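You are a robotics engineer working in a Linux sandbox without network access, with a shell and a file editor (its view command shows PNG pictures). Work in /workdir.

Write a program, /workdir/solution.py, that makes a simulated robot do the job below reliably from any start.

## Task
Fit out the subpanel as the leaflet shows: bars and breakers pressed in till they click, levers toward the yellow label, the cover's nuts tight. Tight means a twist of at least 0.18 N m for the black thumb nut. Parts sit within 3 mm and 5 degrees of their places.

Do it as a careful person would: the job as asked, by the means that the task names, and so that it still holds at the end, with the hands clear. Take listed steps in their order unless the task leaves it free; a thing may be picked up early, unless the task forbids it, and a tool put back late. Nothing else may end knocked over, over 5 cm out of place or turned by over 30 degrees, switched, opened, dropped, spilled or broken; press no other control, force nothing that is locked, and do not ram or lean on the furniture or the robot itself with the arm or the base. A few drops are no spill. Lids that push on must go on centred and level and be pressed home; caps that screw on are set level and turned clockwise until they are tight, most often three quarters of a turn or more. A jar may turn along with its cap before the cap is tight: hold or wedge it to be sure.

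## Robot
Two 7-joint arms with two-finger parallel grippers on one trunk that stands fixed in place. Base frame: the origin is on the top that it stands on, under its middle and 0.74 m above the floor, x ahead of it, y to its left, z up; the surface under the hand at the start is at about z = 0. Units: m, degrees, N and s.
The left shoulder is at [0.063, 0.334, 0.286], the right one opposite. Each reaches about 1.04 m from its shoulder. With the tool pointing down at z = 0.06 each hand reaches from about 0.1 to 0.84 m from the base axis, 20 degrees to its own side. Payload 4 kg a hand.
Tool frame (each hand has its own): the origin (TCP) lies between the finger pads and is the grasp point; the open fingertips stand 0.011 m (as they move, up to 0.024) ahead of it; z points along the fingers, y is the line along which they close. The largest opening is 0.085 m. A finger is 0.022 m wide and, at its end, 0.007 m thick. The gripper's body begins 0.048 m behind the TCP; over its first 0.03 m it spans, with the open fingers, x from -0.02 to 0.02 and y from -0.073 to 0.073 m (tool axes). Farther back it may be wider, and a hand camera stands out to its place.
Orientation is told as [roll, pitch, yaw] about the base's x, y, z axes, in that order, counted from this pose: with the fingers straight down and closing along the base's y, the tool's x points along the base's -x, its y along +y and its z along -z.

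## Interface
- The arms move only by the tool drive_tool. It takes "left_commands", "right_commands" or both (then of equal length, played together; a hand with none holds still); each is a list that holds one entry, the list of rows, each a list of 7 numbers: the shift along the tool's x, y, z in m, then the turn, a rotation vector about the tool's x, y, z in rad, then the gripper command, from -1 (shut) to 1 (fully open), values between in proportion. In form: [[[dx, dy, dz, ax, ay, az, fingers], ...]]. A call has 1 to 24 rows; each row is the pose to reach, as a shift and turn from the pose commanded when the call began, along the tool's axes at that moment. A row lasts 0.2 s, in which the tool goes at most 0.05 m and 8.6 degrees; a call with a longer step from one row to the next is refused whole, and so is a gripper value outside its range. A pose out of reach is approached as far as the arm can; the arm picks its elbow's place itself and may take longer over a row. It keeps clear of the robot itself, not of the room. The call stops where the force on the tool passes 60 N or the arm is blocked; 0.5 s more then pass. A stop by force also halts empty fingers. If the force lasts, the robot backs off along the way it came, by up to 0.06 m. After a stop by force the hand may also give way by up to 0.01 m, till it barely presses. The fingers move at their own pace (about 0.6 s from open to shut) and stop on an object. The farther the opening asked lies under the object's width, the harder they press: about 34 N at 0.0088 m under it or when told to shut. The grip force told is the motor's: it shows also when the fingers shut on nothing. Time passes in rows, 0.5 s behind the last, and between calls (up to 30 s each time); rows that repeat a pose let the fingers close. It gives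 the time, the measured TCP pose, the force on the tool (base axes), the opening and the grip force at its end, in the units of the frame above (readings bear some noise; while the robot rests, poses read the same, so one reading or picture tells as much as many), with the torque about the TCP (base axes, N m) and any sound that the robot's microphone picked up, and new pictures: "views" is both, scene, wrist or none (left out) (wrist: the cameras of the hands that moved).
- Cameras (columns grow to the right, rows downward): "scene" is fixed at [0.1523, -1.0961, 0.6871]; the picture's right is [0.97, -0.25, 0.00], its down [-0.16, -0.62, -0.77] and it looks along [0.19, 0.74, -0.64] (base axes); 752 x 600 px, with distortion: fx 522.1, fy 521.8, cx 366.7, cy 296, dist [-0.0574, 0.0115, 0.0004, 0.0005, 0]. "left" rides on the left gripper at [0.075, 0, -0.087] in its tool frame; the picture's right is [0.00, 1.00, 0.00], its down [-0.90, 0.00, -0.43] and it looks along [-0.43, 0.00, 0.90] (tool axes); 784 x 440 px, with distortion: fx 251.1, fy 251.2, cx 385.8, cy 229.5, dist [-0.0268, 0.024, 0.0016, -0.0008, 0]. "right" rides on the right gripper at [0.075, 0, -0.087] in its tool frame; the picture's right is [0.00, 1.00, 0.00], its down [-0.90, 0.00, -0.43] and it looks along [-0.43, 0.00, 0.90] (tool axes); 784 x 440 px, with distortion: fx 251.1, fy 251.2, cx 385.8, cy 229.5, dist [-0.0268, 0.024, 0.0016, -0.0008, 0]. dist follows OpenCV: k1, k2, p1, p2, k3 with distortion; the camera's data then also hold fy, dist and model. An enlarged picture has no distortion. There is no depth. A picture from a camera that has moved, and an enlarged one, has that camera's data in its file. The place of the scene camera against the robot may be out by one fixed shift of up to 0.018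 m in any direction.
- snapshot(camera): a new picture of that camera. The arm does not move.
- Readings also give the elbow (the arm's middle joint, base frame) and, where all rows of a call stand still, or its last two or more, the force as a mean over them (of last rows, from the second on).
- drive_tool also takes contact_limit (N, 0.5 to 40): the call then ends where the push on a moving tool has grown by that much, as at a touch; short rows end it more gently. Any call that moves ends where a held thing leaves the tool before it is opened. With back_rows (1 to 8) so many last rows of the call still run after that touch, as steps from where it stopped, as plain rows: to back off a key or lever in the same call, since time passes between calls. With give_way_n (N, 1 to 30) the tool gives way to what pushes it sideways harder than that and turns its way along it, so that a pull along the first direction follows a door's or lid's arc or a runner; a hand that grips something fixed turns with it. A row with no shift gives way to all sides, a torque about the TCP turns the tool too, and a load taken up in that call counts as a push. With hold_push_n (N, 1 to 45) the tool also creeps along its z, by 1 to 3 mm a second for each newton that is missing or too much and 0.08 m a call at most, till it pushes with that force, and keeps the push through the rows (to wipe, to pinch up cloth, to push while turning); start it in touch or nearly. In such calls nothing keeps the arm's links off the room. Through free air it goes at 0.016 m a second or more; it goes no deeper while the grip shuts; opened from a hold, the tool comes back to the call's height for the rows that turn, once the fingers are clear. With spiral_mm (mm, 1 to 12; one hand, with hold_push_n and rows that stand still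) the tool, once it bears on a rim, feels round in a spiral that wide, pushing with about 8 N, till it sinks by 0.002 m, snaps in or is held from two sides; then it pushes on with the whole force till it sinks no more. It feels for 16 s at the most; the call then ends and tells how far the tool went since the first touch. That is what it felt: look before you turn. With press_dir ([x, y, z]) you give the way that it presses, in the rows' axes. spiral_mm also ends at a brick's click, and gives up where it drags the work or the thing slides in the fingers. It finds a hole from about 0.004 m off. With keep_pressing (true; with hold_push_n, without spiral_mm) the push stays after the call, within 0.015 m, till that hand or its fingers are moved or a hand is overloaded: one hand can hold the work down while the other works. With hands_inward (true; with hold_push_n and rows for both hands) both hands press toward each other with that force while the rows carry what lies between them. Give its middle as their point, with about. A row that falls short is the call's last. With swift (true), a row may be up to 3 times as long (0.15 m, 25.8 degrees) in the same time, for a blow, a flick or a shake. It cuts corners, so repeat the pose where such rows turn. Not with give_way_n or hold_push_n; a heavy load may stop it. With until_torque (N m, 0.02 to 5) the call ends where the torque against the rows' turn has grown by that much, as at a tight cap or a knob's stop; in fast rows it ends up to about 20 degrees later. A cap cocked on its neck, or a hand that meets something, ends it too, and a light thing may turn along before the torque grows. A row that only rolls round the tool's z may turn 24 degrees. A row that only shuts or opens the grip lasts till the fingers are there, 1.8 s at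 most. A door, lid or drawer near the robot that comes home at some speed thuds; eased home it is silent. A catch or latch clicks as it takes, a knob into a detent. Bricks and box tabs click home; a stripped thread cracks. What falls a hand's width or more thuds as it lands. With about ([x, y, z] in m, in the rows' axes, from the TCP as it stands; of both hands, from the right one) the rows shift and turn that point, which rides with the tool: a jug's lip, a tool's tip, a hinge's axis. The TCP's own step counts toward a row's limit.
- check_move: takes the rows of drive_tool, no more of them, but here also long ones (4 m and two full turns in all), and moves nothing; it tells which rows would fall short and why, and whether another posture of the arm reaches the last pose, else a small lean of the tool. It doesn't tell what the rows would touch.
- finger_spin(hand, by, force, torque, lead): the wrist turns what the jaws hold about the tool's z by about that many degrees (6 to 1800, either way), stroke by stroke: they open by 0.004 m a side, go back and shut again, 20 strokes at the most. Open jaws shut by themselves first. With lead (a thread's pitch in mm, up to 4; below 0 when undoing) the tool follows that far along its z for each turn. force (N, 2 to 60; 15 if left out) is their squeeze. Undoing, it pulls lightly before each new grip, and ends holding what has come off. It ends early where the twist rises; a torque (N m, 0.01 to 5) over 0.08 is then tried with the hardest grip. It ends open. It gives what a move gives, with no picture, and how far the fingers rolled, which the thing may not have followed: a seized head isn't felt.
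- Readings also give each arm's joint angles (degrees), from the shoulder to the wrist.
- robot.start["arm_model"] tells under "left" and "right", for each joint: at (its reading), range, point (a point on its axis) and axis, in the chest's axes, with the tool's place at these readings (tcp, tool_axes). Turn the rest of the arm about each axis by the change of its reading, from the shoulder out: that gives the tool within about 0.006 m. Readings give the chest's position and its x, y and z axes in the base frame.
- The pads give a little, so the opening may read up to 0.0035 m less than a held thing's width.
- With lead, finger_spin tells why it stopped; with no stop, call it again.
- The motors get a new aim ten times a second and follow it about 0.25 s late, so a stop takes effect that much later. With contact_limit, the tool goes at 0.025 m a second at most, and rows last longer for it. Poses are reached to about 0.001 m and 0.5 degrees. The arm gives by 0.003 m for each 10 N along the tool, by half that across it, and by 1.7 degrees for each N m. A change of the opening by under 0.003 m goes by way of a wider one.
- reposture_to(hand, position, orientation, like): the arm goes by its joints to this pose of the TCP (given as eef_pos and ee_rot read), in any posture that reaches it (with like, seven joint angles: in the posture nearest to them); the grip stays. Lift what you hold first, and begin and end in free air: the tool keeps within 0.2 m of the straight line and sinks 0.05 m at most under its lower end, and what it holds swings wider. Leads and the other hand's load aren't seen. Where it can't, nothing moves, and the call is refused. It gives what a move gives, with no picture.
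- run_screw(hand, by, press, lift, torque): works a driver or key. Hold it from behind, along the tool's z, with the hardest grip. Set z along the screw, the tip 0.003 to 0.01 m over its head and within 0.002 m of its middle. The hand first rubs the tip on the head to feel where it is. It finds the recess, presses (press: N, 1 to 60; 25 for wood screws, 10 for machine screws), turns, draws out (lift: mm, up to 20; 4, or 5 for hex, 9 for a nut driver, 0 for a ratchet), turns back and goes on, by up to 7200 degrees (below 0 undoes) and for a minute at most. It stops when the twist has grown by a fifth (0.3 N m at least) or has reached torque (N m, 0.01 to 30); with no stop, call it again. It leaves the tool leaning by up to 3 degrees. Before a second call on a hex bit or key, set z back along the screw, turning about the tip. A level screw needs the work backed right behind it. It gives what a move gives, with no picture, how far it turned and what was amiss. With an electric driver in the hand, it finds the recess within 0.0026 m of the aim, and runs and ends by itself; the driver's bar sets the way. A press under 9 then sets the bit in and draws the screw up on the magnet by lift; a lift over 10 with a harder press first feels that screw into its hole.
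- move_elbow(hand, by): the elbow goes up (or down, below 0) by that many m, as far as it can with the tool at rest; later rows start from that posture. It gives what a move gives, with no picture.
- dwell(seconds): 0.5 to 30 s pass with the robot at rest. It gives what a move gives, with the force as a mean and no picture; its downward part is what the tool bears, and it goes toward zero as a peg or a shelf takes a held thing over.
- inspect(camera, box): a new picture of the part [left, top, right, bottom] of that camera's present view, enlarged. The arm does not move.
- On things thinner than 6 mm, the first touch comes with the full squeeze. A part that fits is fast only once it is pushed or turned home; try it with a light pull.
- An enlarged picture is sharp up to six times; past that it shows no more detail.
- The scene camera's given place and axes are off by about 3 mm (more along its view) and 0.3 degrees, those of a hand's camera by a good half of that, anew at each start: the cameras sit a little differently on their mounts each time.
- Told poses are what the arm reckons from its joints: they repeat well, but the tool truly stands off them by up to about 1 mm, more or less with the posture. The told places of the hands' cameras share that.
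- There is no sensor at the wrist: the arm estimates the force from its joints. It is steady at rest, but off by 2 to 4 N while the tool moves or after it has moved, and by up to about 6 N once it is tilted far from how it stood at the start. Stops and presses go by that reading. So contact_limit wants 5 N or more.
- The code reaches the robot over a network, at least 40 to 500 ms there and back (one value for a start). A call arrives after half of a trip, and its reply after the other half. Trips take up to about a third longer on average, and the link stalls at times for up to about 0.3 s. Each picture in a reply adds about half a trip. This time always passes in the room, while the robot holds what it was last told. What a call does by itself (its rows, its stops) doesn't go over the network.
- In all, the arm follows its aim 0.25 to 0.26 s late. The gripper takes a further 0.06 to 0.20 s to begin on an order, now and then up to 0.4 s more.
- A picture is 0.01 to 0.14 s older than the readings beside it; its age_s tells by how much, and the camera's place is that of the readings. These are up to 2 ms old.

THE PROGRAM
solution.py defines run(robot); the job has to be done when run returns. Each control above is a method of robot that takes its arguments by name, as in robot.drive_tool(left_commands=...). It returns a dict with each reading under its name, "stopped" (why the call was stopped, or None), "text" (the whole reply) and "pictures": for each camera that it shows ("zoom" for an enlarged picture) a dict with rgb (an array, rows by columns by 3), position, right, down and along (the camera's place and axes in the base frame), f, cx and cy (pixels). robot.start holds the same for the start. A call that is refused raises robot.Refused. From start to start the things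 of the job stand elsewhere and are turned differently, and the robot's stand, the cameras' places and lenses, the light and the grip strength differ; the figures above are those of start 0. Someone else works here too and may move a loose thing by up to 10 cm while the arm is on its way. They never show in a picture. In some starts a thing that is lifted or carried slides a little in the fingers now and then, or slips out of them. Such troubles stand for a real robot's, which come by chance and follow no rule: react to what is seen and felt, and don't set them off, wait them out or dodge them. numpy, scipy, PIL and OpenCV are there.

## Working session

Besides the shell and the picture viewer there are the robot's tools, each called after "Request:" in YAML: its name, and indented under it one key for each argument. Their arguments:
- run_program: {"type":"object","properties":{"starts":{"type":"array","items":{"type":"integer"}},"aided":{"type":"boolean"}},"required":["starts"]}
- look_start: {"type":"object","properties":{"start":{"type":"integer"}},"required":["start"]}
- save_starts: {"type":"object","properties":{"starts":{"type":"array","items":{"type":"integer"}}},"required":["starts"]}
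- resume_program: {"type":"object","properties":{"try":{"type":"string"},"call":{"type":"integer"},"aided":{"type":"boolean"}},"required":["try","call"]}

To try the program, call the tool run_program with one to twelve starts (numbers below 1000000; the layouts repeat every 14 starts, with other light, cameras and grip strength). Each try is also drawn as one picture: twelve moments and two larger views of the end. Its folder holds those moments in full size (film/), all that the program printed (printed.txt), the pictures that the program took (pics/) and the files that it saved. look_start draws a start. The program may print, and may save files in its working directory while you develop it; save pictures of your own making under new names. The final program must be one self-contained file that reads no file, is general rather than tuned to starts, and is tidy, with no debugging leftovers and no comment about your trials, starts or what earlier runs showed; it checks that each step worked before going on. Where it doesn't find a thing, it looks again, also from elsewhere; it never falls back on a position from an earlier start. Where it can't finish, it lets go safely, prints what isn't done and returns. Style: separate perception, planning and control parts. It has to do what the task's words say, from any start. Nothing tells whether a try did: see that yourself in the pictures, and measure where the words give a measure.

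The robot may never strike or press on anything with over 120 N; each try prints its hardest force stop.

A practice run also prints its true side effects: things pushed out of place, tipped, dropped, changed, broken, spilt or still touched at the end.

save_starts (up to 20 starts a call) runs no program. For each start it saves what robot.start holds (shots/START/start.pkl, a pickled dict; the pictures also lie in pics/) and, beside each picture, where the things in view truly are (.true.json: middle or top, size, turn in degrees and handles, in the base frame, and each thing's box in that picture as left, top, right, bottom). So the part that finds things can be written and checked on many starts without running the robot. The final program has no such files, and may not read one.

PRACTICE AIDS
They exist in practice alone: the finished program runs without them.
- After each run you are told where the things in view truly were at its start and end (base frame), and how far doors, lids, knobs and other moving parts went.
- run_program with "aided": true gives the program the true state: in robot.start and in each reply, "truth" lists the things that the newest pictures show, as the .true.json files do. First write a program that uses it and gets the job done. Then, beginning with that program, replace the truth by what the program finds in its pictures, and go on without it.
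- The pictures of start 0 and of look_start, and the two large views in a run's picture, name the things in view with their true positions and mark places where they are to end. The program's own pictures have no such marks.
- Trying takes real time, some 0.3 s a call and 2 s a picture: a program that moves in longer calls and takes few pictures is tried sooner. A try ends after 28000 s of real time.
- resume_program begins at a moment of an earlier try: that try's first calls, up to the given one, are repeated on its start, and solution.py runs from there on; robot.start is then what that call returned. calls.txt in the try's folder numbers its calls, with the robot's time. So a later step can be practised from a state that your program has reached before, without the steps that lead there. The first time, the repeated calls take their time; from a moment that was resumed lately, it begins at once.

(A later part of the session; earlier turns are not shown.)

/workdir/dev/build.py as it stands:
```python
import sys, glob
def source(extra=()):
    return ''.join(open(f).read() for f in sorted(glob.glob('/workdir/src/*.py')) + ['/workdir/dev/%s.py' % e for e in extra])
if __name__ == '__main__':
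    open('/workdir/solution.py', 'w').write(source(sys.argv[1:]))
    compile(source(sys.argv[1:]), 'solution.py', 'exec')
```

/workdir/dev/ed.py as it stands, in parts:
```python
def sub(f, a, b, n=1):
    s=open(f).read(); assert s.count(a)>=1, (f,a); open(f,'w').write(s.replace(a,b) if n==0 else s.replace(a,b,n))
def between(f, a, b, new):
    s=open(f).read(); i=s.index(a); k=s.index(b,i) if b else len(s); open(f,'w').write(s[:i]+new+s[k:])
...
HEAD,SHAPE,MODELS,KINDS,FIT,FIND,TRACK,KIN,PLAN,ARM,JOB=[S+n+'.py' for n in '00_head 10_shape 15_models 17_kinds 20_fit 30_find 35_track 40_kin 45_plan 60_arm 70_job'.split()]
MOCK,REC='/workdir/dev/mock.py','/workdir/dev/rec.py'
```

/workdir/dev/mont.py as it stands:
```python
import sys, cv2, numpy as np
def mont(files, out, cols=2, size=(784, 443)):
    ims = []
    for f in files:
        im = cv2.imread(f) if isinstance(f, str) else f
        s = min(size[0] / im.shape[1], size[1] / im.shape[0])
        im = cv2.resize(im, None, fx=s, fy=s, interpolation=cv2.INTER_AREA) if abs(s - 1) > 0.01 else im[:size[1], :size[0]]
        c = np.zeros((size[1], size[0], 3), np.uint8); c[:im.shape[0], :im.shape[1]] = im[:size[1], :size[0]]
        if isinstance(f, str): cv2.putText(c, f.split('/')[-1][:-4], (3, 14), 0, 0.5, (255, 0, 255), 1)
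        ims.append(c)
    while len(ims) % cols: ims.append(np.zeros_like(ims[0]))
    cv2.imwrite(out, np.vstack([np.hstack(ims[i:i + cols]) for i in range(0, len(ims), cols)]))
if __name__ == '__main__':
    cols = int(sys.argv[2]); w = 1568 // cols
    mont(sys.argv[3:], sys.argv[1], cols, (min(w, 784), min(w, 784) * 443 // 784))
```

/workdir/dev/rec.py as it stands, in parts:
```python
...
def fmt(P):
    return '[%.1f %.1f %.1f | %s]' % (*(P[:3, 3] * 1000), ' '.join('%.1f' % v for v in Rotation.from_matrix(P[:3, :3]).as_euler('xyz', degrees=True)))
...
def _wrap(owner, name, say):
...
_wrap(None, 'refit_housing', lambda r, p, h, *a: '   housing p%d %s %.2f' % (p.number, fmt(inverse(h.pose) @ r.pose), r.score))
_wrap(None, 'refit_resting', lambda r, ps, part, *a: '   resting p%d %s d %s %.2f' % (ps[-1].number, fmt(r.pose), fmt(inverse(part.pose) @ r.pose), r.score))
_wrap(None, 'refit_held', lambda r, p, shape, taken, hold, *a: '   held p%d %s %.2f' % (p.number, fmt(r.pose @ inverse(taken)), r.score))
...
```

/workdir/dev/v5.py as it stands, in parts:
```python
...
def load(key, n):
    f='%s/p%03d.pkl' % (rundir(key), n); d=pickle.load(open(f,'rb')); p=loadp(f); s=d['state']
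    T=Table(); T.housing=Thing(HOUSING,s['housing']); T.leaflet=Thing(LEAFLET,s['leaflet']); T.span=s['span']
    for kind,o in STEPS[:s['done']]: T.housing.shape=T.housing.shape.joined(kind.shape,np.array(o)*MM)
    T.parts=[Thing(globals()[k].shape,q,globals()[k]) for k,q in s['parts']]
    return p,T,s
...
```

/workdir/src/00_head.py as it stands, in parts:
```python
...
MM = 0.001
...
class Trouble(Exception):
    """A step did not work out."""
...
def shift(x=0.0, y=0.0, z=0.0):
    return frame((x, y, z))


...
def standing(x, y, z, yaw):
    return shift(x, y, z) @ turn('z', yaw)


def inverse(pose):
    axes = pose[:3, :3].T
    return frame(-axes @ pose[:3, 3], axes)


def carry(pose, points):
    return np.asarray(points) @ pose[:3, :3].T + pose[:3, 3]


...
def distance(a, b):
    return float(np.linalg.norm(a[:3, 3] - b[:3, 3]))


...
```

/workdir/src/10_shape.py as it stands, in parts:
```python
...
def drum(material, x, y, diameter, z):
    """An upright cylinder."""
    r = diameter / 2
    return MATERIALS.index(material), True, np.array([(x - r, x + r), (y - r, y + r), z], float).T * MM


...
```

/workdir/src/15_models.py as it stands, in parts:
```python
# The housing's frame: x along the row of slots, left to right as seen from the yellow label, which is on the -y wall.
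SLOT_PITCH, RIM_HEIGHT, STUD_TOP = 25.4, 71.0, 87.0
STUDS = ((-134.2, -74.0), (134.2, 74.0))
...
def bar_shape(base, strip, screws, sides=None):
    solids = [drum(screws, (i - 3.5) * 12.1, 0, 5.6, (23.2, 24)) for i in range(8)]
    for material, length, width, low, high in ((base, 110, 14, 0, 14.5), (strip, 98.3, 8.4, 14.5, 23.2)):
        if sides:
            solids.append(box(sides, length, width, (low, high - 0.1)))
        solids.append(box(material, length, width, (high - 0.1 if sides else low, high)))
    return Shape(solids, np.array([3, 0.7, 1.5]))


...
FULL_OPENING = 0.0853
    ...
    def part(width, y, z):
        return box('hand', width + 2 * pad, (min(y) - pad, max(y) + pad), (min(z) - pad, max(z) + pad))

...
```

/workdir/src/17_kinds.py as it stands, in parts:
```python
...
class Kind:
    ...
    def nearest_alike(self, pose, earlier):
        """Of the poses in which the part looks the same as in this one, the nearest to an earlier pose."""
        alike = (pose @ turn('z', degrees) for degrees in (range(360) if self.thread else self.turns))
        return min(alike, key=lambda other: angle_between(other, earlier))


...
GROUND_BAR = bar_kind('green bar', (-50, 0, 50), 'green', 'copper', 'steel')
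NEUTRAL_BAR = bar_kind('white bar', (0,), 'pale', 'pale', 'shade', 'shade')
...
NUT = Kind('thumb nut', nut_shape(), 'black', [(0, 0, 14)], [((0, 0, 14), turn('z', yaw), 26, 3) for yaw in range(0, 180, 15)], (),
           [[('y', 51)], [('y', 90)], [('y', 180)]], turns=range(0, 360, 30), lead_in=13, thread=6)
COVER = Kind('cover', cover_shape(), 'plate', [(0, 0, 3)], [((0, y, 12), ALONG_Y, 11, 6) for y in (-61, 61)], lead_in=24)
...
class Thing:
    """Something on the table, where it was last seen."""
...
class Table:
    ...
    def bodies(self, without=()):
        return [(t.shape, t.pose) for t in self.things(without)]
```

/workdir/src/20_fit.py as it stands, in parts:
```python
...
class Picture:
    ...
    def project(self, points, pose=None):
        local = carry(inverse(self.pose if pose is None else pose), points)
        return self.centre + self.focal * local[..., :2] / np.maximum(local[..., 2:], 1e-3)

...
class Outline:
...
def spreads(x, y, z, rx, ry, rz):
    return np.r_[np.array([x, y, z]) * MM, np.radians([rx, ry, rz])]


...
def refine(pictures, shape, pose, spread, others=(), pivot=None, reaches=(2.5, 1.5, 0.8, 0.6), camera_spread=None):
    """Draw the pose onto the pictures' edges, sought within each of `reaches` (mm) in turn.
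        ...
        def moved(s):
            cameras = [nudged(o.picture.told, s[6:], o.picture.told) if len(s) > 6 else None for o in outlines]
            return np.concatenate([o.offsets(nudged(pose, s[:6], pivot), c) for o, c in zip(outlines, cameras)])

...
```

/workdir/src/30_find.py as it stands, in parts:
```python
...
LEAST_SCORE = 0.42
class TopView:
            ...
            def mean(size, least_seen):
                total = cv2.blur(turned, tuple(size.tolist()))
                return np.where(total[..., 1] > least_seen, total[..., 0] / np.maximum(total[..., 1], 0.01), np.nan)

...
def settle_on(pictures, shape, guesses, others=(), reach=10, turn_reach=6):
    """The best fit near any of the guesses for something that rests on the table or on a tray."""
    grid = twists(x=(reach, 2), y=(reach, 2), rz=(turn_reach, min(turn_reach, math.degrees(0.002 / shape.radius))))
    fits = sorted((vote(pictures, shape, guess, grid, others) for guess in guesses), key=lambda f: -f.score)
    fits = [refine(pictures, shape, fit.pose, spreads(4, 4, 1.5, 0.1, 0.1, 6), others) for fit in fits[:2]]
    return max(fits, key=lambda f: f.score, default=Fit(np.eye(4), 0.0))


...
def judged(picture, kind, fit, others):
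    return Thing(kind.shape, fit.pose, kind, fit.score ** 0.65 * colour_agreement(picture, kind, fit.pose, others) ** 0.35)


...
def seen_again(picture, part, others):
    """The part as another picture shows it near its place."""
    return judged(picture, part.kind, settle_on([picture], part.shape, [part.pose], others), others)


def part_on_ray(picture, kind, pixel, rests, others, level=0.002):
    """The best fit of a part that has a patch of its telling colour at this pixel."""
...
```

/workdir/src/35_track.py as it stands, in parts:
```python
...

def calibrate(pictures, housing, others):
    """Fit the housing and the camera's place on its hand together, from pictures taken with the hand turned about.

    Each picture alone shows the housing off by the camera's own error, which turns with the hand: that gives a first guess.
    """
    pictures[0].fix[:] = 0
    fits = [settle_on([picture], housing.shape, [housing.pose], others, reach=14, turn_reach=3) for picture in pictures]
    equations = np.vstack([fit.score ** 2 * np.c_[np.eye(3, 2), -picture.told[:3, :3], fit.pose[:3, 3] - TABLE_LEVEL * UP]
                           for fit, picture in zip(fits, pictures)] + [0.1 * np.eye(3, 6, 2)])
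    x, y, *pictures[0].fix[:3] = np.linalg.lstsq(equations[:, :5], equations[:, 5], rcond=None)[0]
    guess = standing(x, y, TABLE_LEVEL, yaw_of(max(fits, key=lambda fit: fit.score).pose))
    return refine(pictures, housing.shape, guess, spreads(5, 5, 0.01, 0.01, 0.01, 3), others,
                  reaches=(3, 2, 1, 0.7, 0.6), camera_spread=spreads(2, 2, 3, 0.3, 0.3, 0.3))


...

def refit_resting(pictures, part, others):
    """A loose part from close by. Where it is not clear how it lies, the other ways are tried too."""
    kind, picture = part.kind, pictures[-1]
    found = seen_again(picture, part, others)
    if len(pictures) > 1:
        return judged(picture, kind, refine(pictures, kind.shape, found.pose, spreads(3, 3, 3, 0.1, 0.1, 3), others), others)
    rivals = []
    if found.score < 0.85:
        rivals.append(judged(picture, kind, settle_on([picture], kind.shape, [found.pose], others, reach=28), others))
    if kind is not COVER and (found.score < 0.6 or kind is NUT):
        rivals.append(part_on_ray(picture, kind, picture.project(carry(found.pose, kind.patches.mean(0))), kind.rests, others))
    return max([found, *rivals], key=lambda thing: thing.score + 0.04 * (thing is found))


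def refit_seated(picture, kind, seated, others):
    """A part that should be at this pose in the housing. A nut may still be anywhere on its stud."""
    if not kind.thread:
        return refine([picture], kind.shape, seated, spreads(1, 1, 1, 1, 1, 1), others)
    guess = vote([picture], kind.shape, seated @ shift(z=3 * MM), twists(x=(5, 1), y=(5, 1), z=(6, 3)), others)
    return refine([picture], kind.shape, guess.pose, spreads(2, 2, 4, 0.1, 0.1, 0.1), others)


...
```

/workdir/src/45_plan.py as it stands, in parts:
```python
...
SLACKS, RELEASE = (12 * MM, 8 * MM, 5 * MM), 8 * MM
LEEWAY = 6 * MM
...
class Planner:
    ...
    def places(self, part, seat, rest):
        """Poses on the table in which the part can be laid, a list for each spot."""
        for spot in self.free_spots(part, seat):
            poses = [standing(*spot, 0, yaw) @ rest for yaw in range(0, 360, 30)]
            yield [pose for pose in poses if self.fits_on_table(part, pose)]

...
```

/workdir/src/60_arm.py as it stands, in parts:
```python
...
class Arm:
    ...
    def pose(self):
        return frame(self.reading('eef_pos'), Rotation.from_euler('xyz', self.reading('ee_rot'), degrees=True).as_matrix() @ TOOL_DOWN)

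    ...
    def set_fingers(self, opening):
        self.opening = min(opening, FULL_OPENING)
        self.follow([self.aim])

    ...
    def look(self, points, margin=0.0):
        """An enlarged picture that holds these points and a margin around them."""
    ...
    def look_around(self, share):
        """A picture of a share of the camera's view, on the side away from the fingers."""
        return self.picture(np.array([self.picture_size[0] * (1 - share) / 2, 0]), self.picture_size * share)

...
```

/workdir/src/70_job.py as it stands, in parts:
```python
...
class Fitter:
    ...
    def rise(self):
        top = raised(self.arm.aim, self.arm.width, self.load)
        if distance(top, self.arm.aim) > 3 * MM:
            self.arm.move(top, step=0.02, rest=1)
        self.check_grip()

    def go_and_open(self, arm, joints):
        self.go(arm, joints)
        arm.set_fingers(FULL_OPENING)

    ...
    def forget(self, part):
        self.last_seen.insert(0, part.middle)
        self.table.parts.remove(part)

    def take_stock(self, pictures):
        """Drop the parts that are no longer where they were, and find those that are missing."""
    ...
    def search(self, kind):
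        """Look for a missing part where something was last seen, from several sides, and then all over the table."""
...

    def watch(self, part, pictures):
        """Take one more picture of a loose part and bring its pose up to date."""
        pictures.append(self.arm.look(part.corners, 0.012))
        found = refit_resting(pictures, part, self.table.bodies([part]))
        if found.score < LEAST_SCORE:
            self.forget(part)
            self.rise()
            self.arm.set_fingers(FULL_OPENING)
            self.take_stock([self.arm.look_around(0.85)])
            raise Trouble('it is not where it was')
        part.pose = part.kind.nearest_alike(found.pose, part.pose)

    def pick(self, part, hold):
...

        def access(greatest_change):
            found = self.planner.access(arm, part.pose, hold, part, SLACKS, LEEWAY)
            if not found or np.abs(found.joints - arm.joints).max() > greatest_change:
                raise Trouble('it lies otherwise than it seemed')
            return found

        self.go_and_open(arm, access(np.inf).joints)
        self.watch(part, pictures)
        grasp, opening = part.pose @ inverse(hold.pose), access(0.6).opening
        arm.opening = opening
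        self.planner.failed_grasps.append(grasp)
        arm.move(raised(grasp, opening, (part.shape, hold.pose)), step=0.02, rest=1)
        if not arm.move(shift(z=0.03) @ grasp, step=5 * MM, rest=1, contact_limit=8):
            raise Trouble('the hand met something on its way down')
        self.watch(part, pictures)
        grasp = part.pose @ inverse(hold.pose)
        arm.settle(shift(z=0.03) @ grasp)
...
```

```bash
cd /workdir/dev; cat v5.py; cat lib.py; cat ed.py; grep -h -A3 "== .* bar" ../runs/029_start7*/printed.txt | grep -E "resting|==" | head -60
```

```text
from lib import *
def load(key, n):
    f='%s/p%03d.pkl' % (rundir(key), n); d=pickle.load(open(f,'rb')); p=loadp(f); s=d['state']
    T=Table(); T.housing=Thing(HOUSING,s['housing']); T.leaflet=Thing(LEAFLET,s['leaflet']); T.span=s['span']
    for kind,o in STEPS[:s['done']]: T.housing.shape=T.housing.shape.joined(kind.shape,np.array(o)*MM)
    T.parts=[Thing(globals()[k].shape,q,globals()[k]) for k,q in s['parts']]
    return p,T,s
if __name__=='__main__':
  for n in (85,86,88,89):
    p,T,s=load('029_start72',n); part=[t for t in T.parts if t.kind is NUT][0]; others=T.bodies([part])
    px=p.project(carry(part.pose,NUT.patches.mean(0)))
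    print(n, fmt(part.pose))
    for rest in NUT.rests:
        t=part_on_ray(p,NUT,px,[rest],others); print('   ', fmt(t.pose), '%.2f col %.2f'%(t.score, colour_agreement(p,NUT,t.pose,others)))
    flip=part.pose@shift(z=14.25*MM)@turn('y',180)@shift(z=-14.25*MM)
    t=seen_again(p,Thing(NUT.shape,flip,NUT),others); print('  flip', fmt(t.pose), '%.2f col %.2f'%(t.score, colour_agreement(p,NUT,t.pose,others)))
import sys, pickle, glob, json, time
sys.path.insert(0, '/workdir/dev')
from build import source
from mont import mont
exec(compile(source(), 'solution', 'exec'))
def loadp(f, fix=None):
    d = pickle.load(open(f, 'rb'))
    d['rgb'] = cv2.imdecode(d['jpg'], 1)[..., ::-1].copy()
    p = Picture(d, d['fix'] if fix is None else fix, d['tool'], d['width'])
    p.tool = d['tool']; p.side = d['side']; p.width = d['width']; p.name = f
    return p
def rundir(key): return sorted(glob.glob('/workdir/runs/*%s' % key))[-1] if not key[0].isdigit() else sorted(glob.glob('/workdir/runs/%s*' % key))[-1]
def P(key, n, fix=None): return loadp('%s/p%03d.pkl' % (rundir(key), n), fix)
def draw(pic, bodies=(), gamma=1.0, hand=False):
    im = (255 * (pic.rgb[..., ::-1] / 255.) ** gamma).astype(np.uint8).copy()
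    for i, (shape, pose) in enumerate(bodies):
        o = Outline(pic, shape, pose, [b for j, b in enumerate(bodies) if j != i])
        for p in o.pixels: cv2.circle(im, tuple(np.round(p * 8).astype(int)), 8, (0, 255, 0), -1, cv2.LINE_AA, 3)
    if hand:
        u, v = np.meshgrid(np.arange(0, 784, 2), np.arange(0, im.shape[0], 2))
        m = np.isfinite(cast(pic.hand, pic.eye, pic.rays(np.stack([u, v], -1).reshape(-1, 2)))[0]).reshape(u.shape).astype(np.uint8)
        for c in cv2.findContours(m, cv2.RETR_LIST, cv2.CHAIN_APPROX_NONE)[0]: cv2.polylines(im, [c * 2], True, (255, 0, 255))
    cv2.putText(im, pic.name.split('/')[-1][:-4], (3, 14), 0, 0.5, (255, 0, 255), 1)
    return im
def fmt(P):
    return '[%.1f %.1f %.1f | %s]' % (*(P[:3, 3] * 1000), ' '.join('%.2f' % v for v in Rotation.from_matrix(P[:3, :3]).as_euler('xyz', degrees=True)))
def truth(i):
    seen = {}
    for c in ['scene', 'left', 'right']:
        for t in json.load(open(f'/workdir/shots/{i % 14}/pics/000_{c}.true.json'))['things']:
            if 'size' in t: seen[(t['name'], tuple(t['centre']))] = t
    return list(seen.values())
def start(i): return pickle.load(open(f'/workdir/shots/{i % 14}/start.pkl', 'rb'))
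def down(x, y, z, yaw): return standing(x, y, z, yaw) @ frame(axes=TOOL_DOWN)
def survey_pics(i, n=6): return [P(('014' if i < 7 else '015') + '_start%d' % (28 + i), k) for k in range(1, n + 1)]
NAMES = {'green double breaker': DOUBLE, 'red breaker': RED, 'yellow breaker': YELLOW, 'blue breaker': BLUE, 'white neutral bar': NEUTRAL_BAR,
         'green ground bar': GROUND_BAR, 'cable grommet': GROMMET, 'black thumb nut': NUT, 'subpanel cover': COVER}
EXTRA = {10: [('black thumb nut', (0.155, 0.088, 0.011), 174)]}
def true_things(i):
    parts, housing = [], None
    for t in truth(i):
        x, y, z = t['centre']
        if t['name'] == 'subpanel housing': housing = Thing(HOUSING, standing(x, y, 0, t['yaw']))
        if t['name'] in NAMES:
            k = NAMES[t['name']]
            pose = standing(x, y, 0.004 if z - t['size'][2] / 2 > 0.0025 else 0, t['yaw'])
            if t.get('tilt', 0) > 30: pose = standing(x, y, 0.004 if t['tilt'] < 60 else 0, t['yaw'] - 90 if t['tilt'] > 60 else 19) @ k.rests[1 if t['tilt'] < 60 else 2]
            th = Thing(k.shape, pose, k); th.tilt = t.get('tilt', 0)
            if not any(distance(th.pose, o.pose) < 0.002 and o.kind is k for o in parts): parts.append(th)
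    return housing, parts
def sub(f, a, b, n=1):
    s=open(f).read(); assert s.count(a)>=1, (f,a); open(f,'w').write(s.replace(a,b) if n==0 else s.replace(a,b,n))
def between(f, a, b, new):
    s=open(f).read(); i=s.index(a); k=s.index(b,i) if b else len(s); open(f,'w').write(s[:i]+new+s[k:])
S='/workdir/src/'
HEAD,SHAPE,MODELS,KINDS,FIT,FIND,TRACK,KIN,PLAN,ARM,JOB=[S+n+'.py' for n in '00_head 10_shape 15_models 17_kinds 20_fit 30_find 35_track 40_kin 45_plan 60_arm 70_job'.split()]
MOCK,REC='/workdir/dev/mock.py','/workdir/dev/rec.py'
  45 c23 == green bar ('left', '[193.4 584.5 0.2 | -0.0 0.0 112.9]', 'seat', 'hold 0 cost 54') 
 101 c35 == green bar ('left', '[193.4 584.5 0.2 | -0.0 0.0 112.9]', 'seat', 'hold 0 cost 25') 
 111 c39    resting p10 [194.1 584.1 -0.4 | -0.0 -0.0 113.1] d [-0.6 -0.5 -0.6 | -0.0 -0.0 0.1] 0.94 
 118 c42    resting p11 [194.2 584.3 -1.2 | -0.0 -0.0 113.2] d [0.1 -0.1 -0.9 | -0.0 0.0 0.1] 0.93 
 156 c64 == white bar ('left', '[365.8 -258.7 4.4 | 0.0 -0.0 -8.2]', 'seat', 'hold 0 cost 17') 
 163 c67    resting p15 [367.0 -260.4 4.7 | 0.0 -0.0 -8.1] d [1.5 -1.6 0.4 | 0.0 -0.0 0.1] 0.92 
 170 c70    resting p16 [366.9 -260.4 4.8 | -0.0 -0.0 -8.1] d [-0.1 -0.0 0.1 | -0.0 0.0 -0.0] 0.90 
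  40 c22 == green bar ('left', '[296.9 491.6 2.9 | -0.0 0.0 89.8]', 'seat', 'hold 0 cost 51') 
  89 c34 == green bar ('left', '[296.9 491.6 2.9 | -0.0 0.0 89.8]', 'seat', 'hold 0 cost 35') 
  97 c38    resting p10 [297.4 490.0 3.8 | -0.0 0.0 90.1] d [-1.6 -0.5 0.9 | -0.0 0.0 0.3] 0.96 
 104 c41    resting p11 [297.5 490.0 3.5 | -0.0 0.0 90.1] d [-0.1 -0.1 -0.3 | -0.0 0.0 -0.0] 0.95 
 134 c60 == white bar ('left', '[441.7 -16.8 5.3 | -0.0 0.0 159.0]', 'seat', 'hold 0 cost 10') 
 139 c63    resting p15 [443.2 -13.8 0.3 | -0.0 -0.0 159.3] d [-0.2 -3.4 -4.9 | -0.0 -0.0 0.3] 0.90 
 146 c66    resting p16 [443.1 -13.9 0.1 | -0.0 -0.0 159.3] d [-0.0 0.1 -0.3 | -0.0 0.0 -0.0] 0.83 
  43 c23 == green bar ('left', '[306.3 42.6 4.4 | 0.0 -0.0 -0.0]', 'seat', 'hold 0 cost 27') 
  79 c32 == green bar ('left', '[306.3 42.6 4.4 | 0.0 -0.0 -0.0]', 'seat', 'hold 0 cost 12') 
  86 c35    resting p10 [307.3 44.9 4.1 | -0.0 -0.0 -0.0] d [1.0 2.3 -0.3 | -0.0 0.0 -0.0] 0.95 
  92 c38    resting p11 [307.3 45.0 4.3 | -0.0 -0.0 0.1] d [0.0 0.1 0.2 | 0.0 -0.0 0.1] 0.95 
 124 c59 == white bar ('right', '[268.1 -397.6 3.3 | -0.0 0.0 10.2]', 'relay [419.0 -394.5 0.0 | 0.0 0.0 0.0]', 'hold 6 cost 106') (3.5s)
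 150 c70 == white bar ('right', '[268.1 -397.6 3.3 | -0.0 0.0 10.2]', 'relay [419.0 -394.5 0.0 | 0.0 0.0 0.0]', 'hold 6 cost 65') (2.4s)
 158 c73    resting p18 [269.5 -396.1 0.6 | -0.0 -0.0 10.1] d [1.7 1.1 -2.7 | 0.0 -0.0 -0.2] 0.91 
 165 c76    resting p19 [269.4 -396.3 -0.2 | -0.0 -0.0 10.0] d [-0.1 -0.1 -0.8 | -0.0 -0.0 -0.0] 0.84 
 192 c91 == white bar ('right', '[419.0 -394.5 0.0 | 0.0 0.0 0.0]', 'seat', 'hold 0 cost 44') 
 195 c94    resting p21 [419.3 -394.2 0.9 | 0.0 -0.0 -0.1] d [0.3 0.3 0.9 | 0.0 -0.0 -0.1] 0.89 
 202 c97    resting p22 [419.3 -394.1 0.6 | 0.0 -0.0 -0.1] d [-0.1 0.0 -0.4 | 0.0 -0.0 0.0] 0.86 
  43 c23 == green bar ('left', '[245.4 549.6 2.5 | -0.0 0.0 90.0]', 'seat', 'hold 0 cost 56') 
  99 c35 == green bar ('left', '[245.4 549.6 2.5 | -0.0 0.0 90.0]', 'seat', 'hold 0 cost 51') 
 107 c39    resting p10 [246.8 539.8 3.5 | -0.0 -0.0 90.0] d [-9.8 -1.4 1.0 | 0.0 -0.0 -0.0] 0.95 
 115 c42    resting p11 [246.8 539.8 3.2 | -0.0 -0.0 90.0] d [-0.0 -0.0 -0.4 | -0.0 -0.0 -0.0] 0.95 
 153 c64 == white bar ('left', '[181.7 -29.3 3.3 | -0.0 0.0 14.3]', 'seat', 'hold 0 cost 14') 
 159 c67    resting p15 [180.3 -29.1 3.0 | -0.0 0.0 14.3] d [-1.3 0.5 -0.4 | 0.0 0.0 0.0] 0.93 
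 166 c70    resting p16 [180.4 -29.0 1.8 | 0.0 0.0 14.3] d [0.1 0.0 -1.2 | 0.0 -0.0 -0.0] 0.85 
  48 c23 == green bar ('left', '[161.5 367.0 0.5 | 0.0 0.0 79.4]', 'relay [257.0 172.5 0.0 | 0.0 0.0 -90.0]', 'hold 15 cost 74') (3.4s)
 104 c35 == green bar ('left', '[161.5 367.0 0.5 | 0.0 0.0 79.4]', 'relay [158.0 91.5 0.0 | 0.0 0.0 30.0]', 'hold 15 cost 72') (2.5s)
 118 c39    resting p10 [164.4 369.7 0.7 | 0.0 0.0 79.8] d [3.2 -2.4 0.3 | 0.0 0.0 0.4] 0.91 
 126 c42    resting p11 [164.6 369.6 0.5 | -0.0 0.0 79.7] d [-0.1 -0.2 -0.2 | -0.0 0.0 -0.0] 0.92 
 160 c58 == green bar ('left', '[158.0 91.5 0.0 | 0.0 0.0 30.0]', 'seat', 'hold 0 cost 33') 
 167 c61    resting p13 [157.9 91.9 -0.1 | -0.0 -0.0 30.3] d [0.1 0.4 -0.1 | -0.0 -0.0 0.3] 0.96 
 175 c64    resting p14 [157.8 91.9 -0.4 | -0.0 0.0 30.3] d [-0.0 0.0 -0.3 | -0.0 0.0 -0.0] 0.93 
 211 c85 == white bar ('left', '[456.4 -55.9 2.3 | -0.0 0.0 155.9]', 'seat', 'hold 0 cost 11') 
 220 c88    resting p18 [454.8 -54.9 1.2 | -0.0 0.0 156.1] d [1.9 -0.3 -1.1 | 0.0 0.0 0.2] 0.95 
 228 c91    resting p19 [454.8 -54.9 0.8 | -0.0 0.0 156.1] d [0.0 -0.0 -0.4 | 0.0 -0.0 -0.0] 0.85 
  48 c23 == green bar ('left', '[335.2 460.6 3.1 | -0.0 0.0 172.6]', 'seat', 'hold 0 cost 49') 
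 102 c35 == green bar ('left', '[335.2 460.6 3.1 | -0.0 0.0 172.6]', 'seat', 'hold 0 cost 34') 
 110 c39    resting p10 [334.8 460.2 3.9 | -0.0 -0.0 172.3] d [0.3 0.5 0.8 | 0.0 -0.0 -0.3] 0.93 
 118 c42    resting p11 [335.7 467.2 4.0 | -0.0 -0.0 172.8] d [0.1 -7.0 0.1 | 0.0 0.0 0.5] 0.06 
 123 c45 == green bar ('left', '[303.7 483.2 2.2 | 0.0 -0.0 171.9]', 'seat', 'hold 0 cost 33') 
 129 c48    resting p13 [292.2 484.4 3.3 | 0.0 -0.0 171.8] d [11.6 0.4 1.2 | -0.0 -0.0 -0.1] 0.95 
 137 c51    resting p14 [292.3 484.3 3.4 | -0.0 -0.0 171.9] d [-0.1 0.1 0.0 | -0.0 0.0 0.1] 0.93 
 178 c72 == white bar ('left', '[443.2 -93.3 2.1 | -0.0 -0.0 2.3]', 'seat', 'hold 0 cost 9') 
 184 c75    resting p18 [445.0 -92.7 0.5 | -0.0 -0.0 2.2] d [1.7 0.6 -1.6 | 0.0 -0.0 -0.1] 0.91 
 192 c78    resting p19 [445.0 -92.6 0.5 | -0.0 -0.1 2.2] d [0.0 0.0 -0.0 | -0.0 -0.0 -0.0] 0.88 
  47 c23 == green bar ('left', '[394.3 673.8 0.6 | 0.0 -0.0 153.5]', 'seat', 'hold 0 cost 43') 
 100 c35 == green bar ('left', '[394.3 673.8 0.6 | 0.0 -0.0 153.5]', 'seat', 'hold 0 cost 19') 
 110 c39    resting p10 [396.1 671.7 0.4 | 0.0 -0.0 153.5] d [-2.6 1.1 -0.2 | 0.0 -0.0 0.0] 0.95 
 118 c42    resting p11 [396.1 672.0 0.1 | 0.0 -0.0 153.4] d [0.1 -0.3 -0.3 | -0.0 0.0 -0.1] 0.91 
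 156 c63 == white bar ('left', '[226.2 -14.9 2.0 | 0.0 -0.0 30.7]', 'seat', 'hold 0 cost 33') 
 162 c66    resting p15 [225.9 -14.1 0.6 | 0.0 0.0 30.9] d [0.1 0.8 -1.4 | 0.0 0.0 0.2] 0.89 
 170 c69    resting p16 [225.9 -14.2 0.6 | 0.0 0.1 30.9] d [0.0 -0.1 0.0 | 0.0 0.0 0.0] 0.85 
```

```bash
cd /workdir/dev; python3 - <<'E'
from ed import *
sub(MODELS, "SLOT_PITCH, RIM_HEIGHT, STUD_TOP = 25.4, 71.0, 87.0", "SLOT_PITCH, SCREW_SPACING, RIM_HEIGHT, STUD_TOP = 25.4, 12.1, 71.0, 87.0")
sub(MODELS, "drum(screws, (i - 3.5) * 12.1, 0, 5.6", "drum(screws, (i - 3.5) * SCREW_SPACING, 0, 5.6")
between(TRACK, "def refit_resting", "def refit_seated", '''def along_bar(picture, bar, others):
    """A bar looks much the same when it is shifted by the spacing of its screws: the best of these places."""
    fits = (refine([picture], bar.shape, bar.pose @ shift(x=i * SCREW_SPACING * MM), spreads(2, 2, 1.5, 0.1, 0.1, 2), others) for i in range(-3, 4))
    return max((judged(picture, bar.kind, fit, others) for fit in fits), key=lambda thing: thing.score)


def refit_resting(pictures, part, others):
    """A loose part from close by. Where it is not clear how it lies, the other ways are tried too."""
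    kind, picture = part.kind, pictures[-1]
    found = seen_again(picture, part, others)
    if len(pictures) > 1:
        return judged(picture, kind, refine(pictures, kind.shape, found.pose, spreads(3, 3, 3, 0.1, 0.1, 3), others), others)
    rivals = []
    if found.score < 0.85:
        rivals.append(judged(picture, kind, settle_on([picture], kind.shape, [found.pose], others, reach=28), others))
    if kind is not COVER and (found.score < 0.6 or kind is NUT):
        rivals.append(part_on_ray(picture, kind, picture.project(carry(found.pose, kind.patches.mean(0))), kind.rests, others))
    best = max([found, *rivals], key=lambda thing: thing.score + 0.04 * (thing is found))
    return along_bar(picture, best, others) if kind in (GROUND_BAR, NEUTRAL_BAR) else best


''')
E
cat > v8.py <<'E'
from v5 import *
import re
rng=np.random.default_rng(0)
for d in sorted(glob.glob('/workdir/runs/029_*')+glob.glob('/workdir/runs/024_*')):
    key=d.split('/')[-1]; lines=open(d+'/printed.txt').read().split('\n')
    cur=None; first=False
    for l in lines:
        m=re.search(r'== (\w+ bar)',l)
        if '== ' in l: cur=m and m.group(1); first=True
        m=re.search(r'resting p(\d+)',l)
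        if m and cur and first:
            first=False
            p,T,s=load(key,int(m.group(1))); part=[t for t in T.parts if t.kind.name==cur][0]; others=T.bodies([part])
            t0=time.time(); ref=refit_resting([p],part,others); t1=time.time()-t0
            sc=[judged(p,part.kind,refine([p],part.shape,ref.pose@shift(x=i*SCREW_SPACING*MM),spreads(2,2,1.5,.1,.1,2),others),others).score for i in range(-2,3)]
            errs=[]
            for dx in (-30,-18,14,25):
                g=Thing(part.shape,ref.pose@standing(dx*MM,rng.normal()*4*MM,0,rng.normal()*3),part.kind)
                r=refit_resting([p],g,others); errs.append('%.1f'%(distance(r.pose,ref.pose)/MM))
            print(key,cur,m.group(1),'%.1fs'%t1,' '.join('%.2f'%v for v in sc),'|',errs,flush=True)
E
OMP_NUM_THREADS=1 timeout 560 python3 -W ignore v8.py
```

```text
024_start56 green bar 10 0.3s 0.66 0.75 0.93 0.69 0.72 | ['0.0', '0.0', '0.0', '0.0']
024_start56 white bar 15 0.5s 0.77 0.79 0.95 0.65 0.59 | ['1.9', '0.0', '0.0', '0.0']
024_start58 green bar 10 0.3s 0.62 0.66 0.96 0.76 0.68 | ['0.1', '0.1', '0.2', '0.1']
024_start58 white bar 15 0.6s 0.60 0.58 0.89 0.74 0.67 | ['3.0', '3.0', '0.0', '0.0']
024_start59 green bar 10 0.3s 0.65 0.65 0.92 0.72 0.66 | ['0.1', '0.1', '0.0', '0.1']
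024_start59 white bar 15 0.4s 0.59 0.67 0.90 0.78 0.73 | ['7.3', '0.0', '0.0', '0.0']
024_start60 green bar 10 0.3s 0.66 0.73 0.94 0.66 0.67 | ['0.0', '0.1', '0.0', '0.1']
024_start60 white bar 18 0.6s 0.62 0.60 0.90 0.64 0.65 | ['0.1', '0.1', '0.1', '0.1']
024_start60 white bar 21 0.6s 0.63 0.68 0.90 0.79 0.70 | ['0.1', '0.0', '0.0', '0.0']
024_start62 green bar 10 0.3s 0.61 0.69 0.90 0.56 0.56 | ['0.3', '0.1', '0.1', '0.7']
024_start62 green bar 13 0.3s 0.65 0.75 0.95 0.66 0.69 | ['0.0', '0.1', '0.2', '0.1']
024_start62 white bar 18 0.5s 0.76 0.78 0.90 0.68 0.60 | ['0.0', '0.0', '0.0', '0.0']
024_start63 green bar 10 0.3s 0.63 0.72 0.93 0.67 0.71 | ['0.1', '0.2', '0.2', '0.1']
024_start63 white bar 15 0.4s 0.58 0.66 0.90 0.78 0.73 | ['0.0', '0.0', '0.1', '0.0']
024_start68 green bar 10 0.3s 0.67 0.69 0.97 0.71 0.68 | ['0.5', '0.5', '0.6', '0.3']
024_start68 green bar 13 0.4s 0.67 0.75 0.91 0.66 0.67 | ['0.1', '0.1', '0.0', '0.0']
024_start68 white bar 18 0.4s 0.72 0.78 0.89 0.67 0.60 | ['0.0', '0.0', '0.0', '0.0']
029_start71 green bar 10 0.3s 0.66 0.66 0.94 0.74 0.66 | ['0.1', '0.0', '0.1', '0.1']
029_start71 white bar 15 0.5s 0.73 0.78 0.92 0.67 0.64 | ['0.0', '0.0', '0.0', '0.0']
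029_start72 green bar 10 0.4s 0.69 0.67 0.96 0.76 0.67 | ['0.0', '0.0', '0.1', '0.0']
029_start72 white bar 15 0.6s 0.59 0.66 0.90 0.78 0.73 | ['0.0', '0.0', '0.0', '0.0']
029_start74 green bar 10 0.3s 0.68 0.75 0.95 0.67 0.68 | ['0.1', '0.2', '0.2', '0.1']
029_start74 white bar 18 0.7s 0.57 0.63 0.91 0.63 0.70 | ['4.0', '0.4', '0.0', '0.4']
029_start74 white bar 21 0.6s 0.63 0.66 0.89 0.77 0.72 | ['0.1', '0.0', '0.1', '0.1']
029_start75 green bar 10 0.3s 0.75 0.73 0.94 0.72 0.67 | ['0.1', '0.1', '0.0', '0.0']
029_start75 white bar 15 0.4s 0.71 0.76 0.93 0.63 0.61 | ['0.0', '0.0', '0.0', '0.0']
029_start76 green bar 10 0.3s 0.59 0.67 0.90 0.67 0.70 | ['0.1', '0.1', '0.1', '0.1']
029_start76 green bar 13 0.4s 0.68 0.76 0.96 0.67 0.66 | ['0.1', '0.1', '0.1', '0.2']
029_start76 white bar 18 0.5s 0.70 0.77 0.95 0.67 0.64 | ['0.0', '0.1', '0.0', '0.0']
029_start77 green bar 10 0.3s 0.68 0.65 0.92 0.75 0.67 | ['0.0', '0.0', '0.0', '0.0']
029_start77 green bar 13 0.4s 0.56 0.66 0.95 0.75 0.74 | ['0.0', '0.0', '0.1', '0.1']
029_start77 white bar 18 0.4s 0.59 0.67 0.91 0.78 0.75 | ['6.6', '0.0', '0.0', '0.0']
029_start78 green bar 10 0.4s 0.70 0.69 0.94 0.74 0.65 | ['0.0', '0.0', '0.0', '0.0']
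029_start78 white bar 15 0.7s 0.75 0.78 0.90 0.67 0.60 | ['0.0', '0.0', '0.0', '0.0']
```

```bash
cd /workdir/dev; python3 - <<'E'
from ed import *
between(TRACK, "def refit_resting", "def refit_seated", '''def refit_resting(picture, part, others):
    """A loose part from close by. Where it is not clear how it lies, the other ways are tried too."""
    kind, found, rivals = part.kind, seen_again(picture, part, others), []
    if found.score < 0.85:
        rivals.append(judged(picture, kind, settle_on([picture], kind.shape, [found.pose], others, reach=28), others))
    if kind is not COVER and (found.score < 0.6 or kind is NUT):
        rivals.append(part_on_ray(picture, kind, picture.project(carry(found.pose, kind.patches.mean(0))), kind.rests, others))
    return along_bar(picture, max([found, *rivals], key=lambda thing: thing.score + 0.04 * (thing is found)), others)


def refit_closer(earlier, picture, part, others):
    """A loose part from just above. If it has stayed where the earlier picture showed it, both pictures count."""
    found = along_bar(picture, seen_again(picture, part, others), others)
    if distance(found.pose, part.pose) > STAYING:
        return found
    return judged(picture, part.kind, refine([earlier, picture], part.shape, found.pose, spreads(3, 3, 3, 0.1, 0.1, 3), others), others)


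''')
between(TRACK, "def along_bar", "def refit_resting", '''def along_bar(picture, part, others):
    """A bar looks much the same when it is shifted by the spacing of its screws: the best of these places."""
    if part.kind not in (GROUND_BAR, NEUTRAL_BAR):
        return part
    poses = (part.pose @ shift(x=i * SCREW_SPACING * MM) for i in range(-3, 4))
    fits = (refine([picture], part.shape, pose, spreads(2, 2, 1.5, 0.1, 0.1, 2), others) for pose in poses)
    return max((judged(picture, part.kind, fit, others) for fit in fits), key=lambda thing: thing.score)


''')
sub(TRACK, "def calibrate(", "# A part that is seen within this distance of where it was expected has not been moved.\nSTAYING = 8 * MM\n\n\ndef calibrate(")
between(JOB, "    def watch(", "        grasp, opening = part.pose", '''    def watch(self, part, refit):
        """Take a picture of a loose part and bring its pose up to date. Returns the picture, or None if the part has been moved."""
        picture, expected = self.arm.look(part.corners, 0.012), part.pose
        found = refit(picture, part, self.table.bodies([part]))
        if found.score < LEAST_SCORE:
            self.forget(part)
            self.rise()
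            self.arm.set_fingers(FULL_OPENING)
            self.take_stock([self.arm.look_around(0.85)])
            raise Trouble('it is not where it was')
        part.pose = part.kind.nearest_alike(found.pose, expected)
        return picture if distance(part.pose, expected) < STAYING else None

    def pick(self, part, hold):
        arm = self.arm

        def access(greatest_change):
            found = self.planner.access(arm, part.pose, hold, part, SLACKS, LEEWAY)
            if not found or np.abs(found.joints - arm.joints).max() > greatest_change:
                raise Trouble('it lies otherwise than it seemed')
            return found

        self.go_and_open(arm, access(np.inf).joints)
        picture = self.watch(part, refit_resting) or self.watch(part, refit_resting)
        if not picture:
            raise Trouble('it has been moved')
''')
sub(JOB, '''        self.watch(part, pictures)
        grasp = part.pose''', '''        if not self.watch(part, functools.partial(refit_closer, picture)):
            raise Trouble('it has been moved')
        grasp = part.pose''')
sub(REC, '''_wrap(None, 'refit_resting', lambda r, ps, part, *a: '   resting p%d %s d %s %.2f' % (ps[-1].number, fmt(r.pose), fmt(inverse(part.pose) @ r.pose), r.score))''',
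'''_wrap(None, 'refit_resting', lambda r, p, part, *a: '   resting p%d %s d %s %.2f' % (p.number, fmt(r.pose), fmt(inverse(part.pose) @ r.pose), r.score))
_wrap(None, 'refit_closer', lambda r, e, p, part, *a: '   closer p%d %s d %s %.2f' % (p.number, fmt(r.pose), fmt(inverse(part.pose) @ r.pose), r.score))''')
E
cat > v9.py <<'E'
from v5 import *
import re
for d in sorted(glob.glob('/workdir/runs/029_*')+glob.glob('/workdir/runs/024_*')):
    key=d.split('/')[-1]; lines=open(d+'/printed.txt').read().split('\n')
    cur=None; first=False; out=[]
    for l in lines:
        m=re.search(r'== (\w+ \w+|grommet|cover)',l)
        if '== ' in l: cur=m and m.group(1); first=None
        m=re.search(r'resting p(\d+) \[(\S+) (\S+)',l)
        if m and cur:
            if first is None: first=int(m.group(1)); continue
            e=load(key,first)[0]
            p,T,s=load(key,int(m.group(1))); xy=np.array([float(m.group(2)),float(m.group(3))])*MM
            part=min([t for t in T.parts if t.kind.name==cur],key=lambda t:np.linalg.norm(t.pose[:2,3]-xy)); others=T.bodies([part])
            r=refit_closer(e,p,part,others); a=seen_again(p,part,others)
            dd=distance(r.pose,part.pose)/MM; da=distance(a.pose,part.pose)/MM
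            if dd>2.5 or da>3 or r.score<0.7: out.append('%s p%s d %.1f alone %.1f %.2f'%(cur,m.group(1),dd,da,r.score))
    print(key,out,flush=True)
E
OMP_NUM_THREADS=1 timeout 560 python3 -W ignore v9.py
```

```text
024_start56 ['green breaker p21 d 11.2 alone 11.2 0.03', 'thumb nut p74 d 1.1 alone 0.8 0.62', 'thumb nut p80 d 3.1 alone 1.0 0.91']
024_start58 ['thumb nut p102 d 2.7 alone 1.8 0.79']
024_start59 ['thumb nut p96 d 3.0 alone 1.4 0.93']
024_start60 []
024_start62 []
024_start63 ['thumb nut p132 d 0.9 alone 0.6 0.57', 'thumb nut p150 d 0.7 alone 1.2 0.63']
024_start68 ['thumb nut p80 d 0.3 alone 0.6 0.64', 'thumb nut p86 d 3.0 alone 1.6 0.94']
029_start71 ['thumb nut p80 d 2.8 alone 1.5 0.96']
029_start72 ['thumb nut p86 d 3.2 alone 2.2 0.30', 'thumb nut p89 d 5.5 alone 2.5 0.58']
029_start74 []
029_start75 ['thumb nut p86 d 3.3 alone 1.4 0.93']
029_start76 ['thumb nut p77 d 2.7 alone 1.4 0.93', 'thumb nut p83 d 3.2 alone 1.2 0.92']
029_start77 ['green bar p11 d 36.4 alone 6.5 0.11']
029_start78 []
```

```bash
cd /workdir; python3 dev/build.py rec; (cd dev; N=3 OMP_NUM_THREADS=1 timeout 280 python3 -W ignore mock.py 0.1 9 | tail -30)
```

```text
layout 9
    42 green bar ('left', 'seat', 'hold 0 cost 42') 0.7s
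    68 green bar ('left', 'seat', 'hold 0 cost 28') 0.1s
   !! t=72 moved green bar to [358.2 482.8 4.0 | 0.00 0.00 156.60]
   !! t=93 slid [-2.6 -0.0 -0.2 | 0.00 0.94 0.00]
   107 white bar ('left', 'seat', 'hold 0 cost 9') 0.7s
   147 green breaker ('left', 'relay [347.0 433.5 0.0 | 0.00 0.00 -30.00]', 'hold 6 cost 41') 2.3s
   187 green breaker ('left', 'seat', 'hold 0 cost 16') 0.1s
   !! t=208 dropped green breaker from 0.131
      lies at [355.8 420.2 24.9 | 65.98 90.00 0.00]
green breaker: it slipped out of the fingers
   320 green breaker None 0.0s
green breaker: none is in sight and within reach
   439 green breaker None 0.0s
green breaker: none is in sight and within reach
   515 green breaker ('left', 'relay [545.0 487.5 0.0 | 0.00 0.00 -90.00]', 'hold 12 cost 54') 5.9s
   558 green breaker ('left', 'seat', 'hold 0 cost 9') 0.1s
Stopped, as enough. Not done: red breaker, yellow breaker, blue breaker, red breaker, blue breaker, yellow breaker, grommet, grommet, cover, thumb nut, thumb nut.
== layout 9 done 3 sim 602 calls 282 pics 73 real 102 ['moved green bar to [358.2 482.8 4.0 | 0.00 0.00 156.60]', 'slid [-2.6 -0.0 -0.2 | 0.00 0.94 0.00]', 'dropped green breaker from 0.131']
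```

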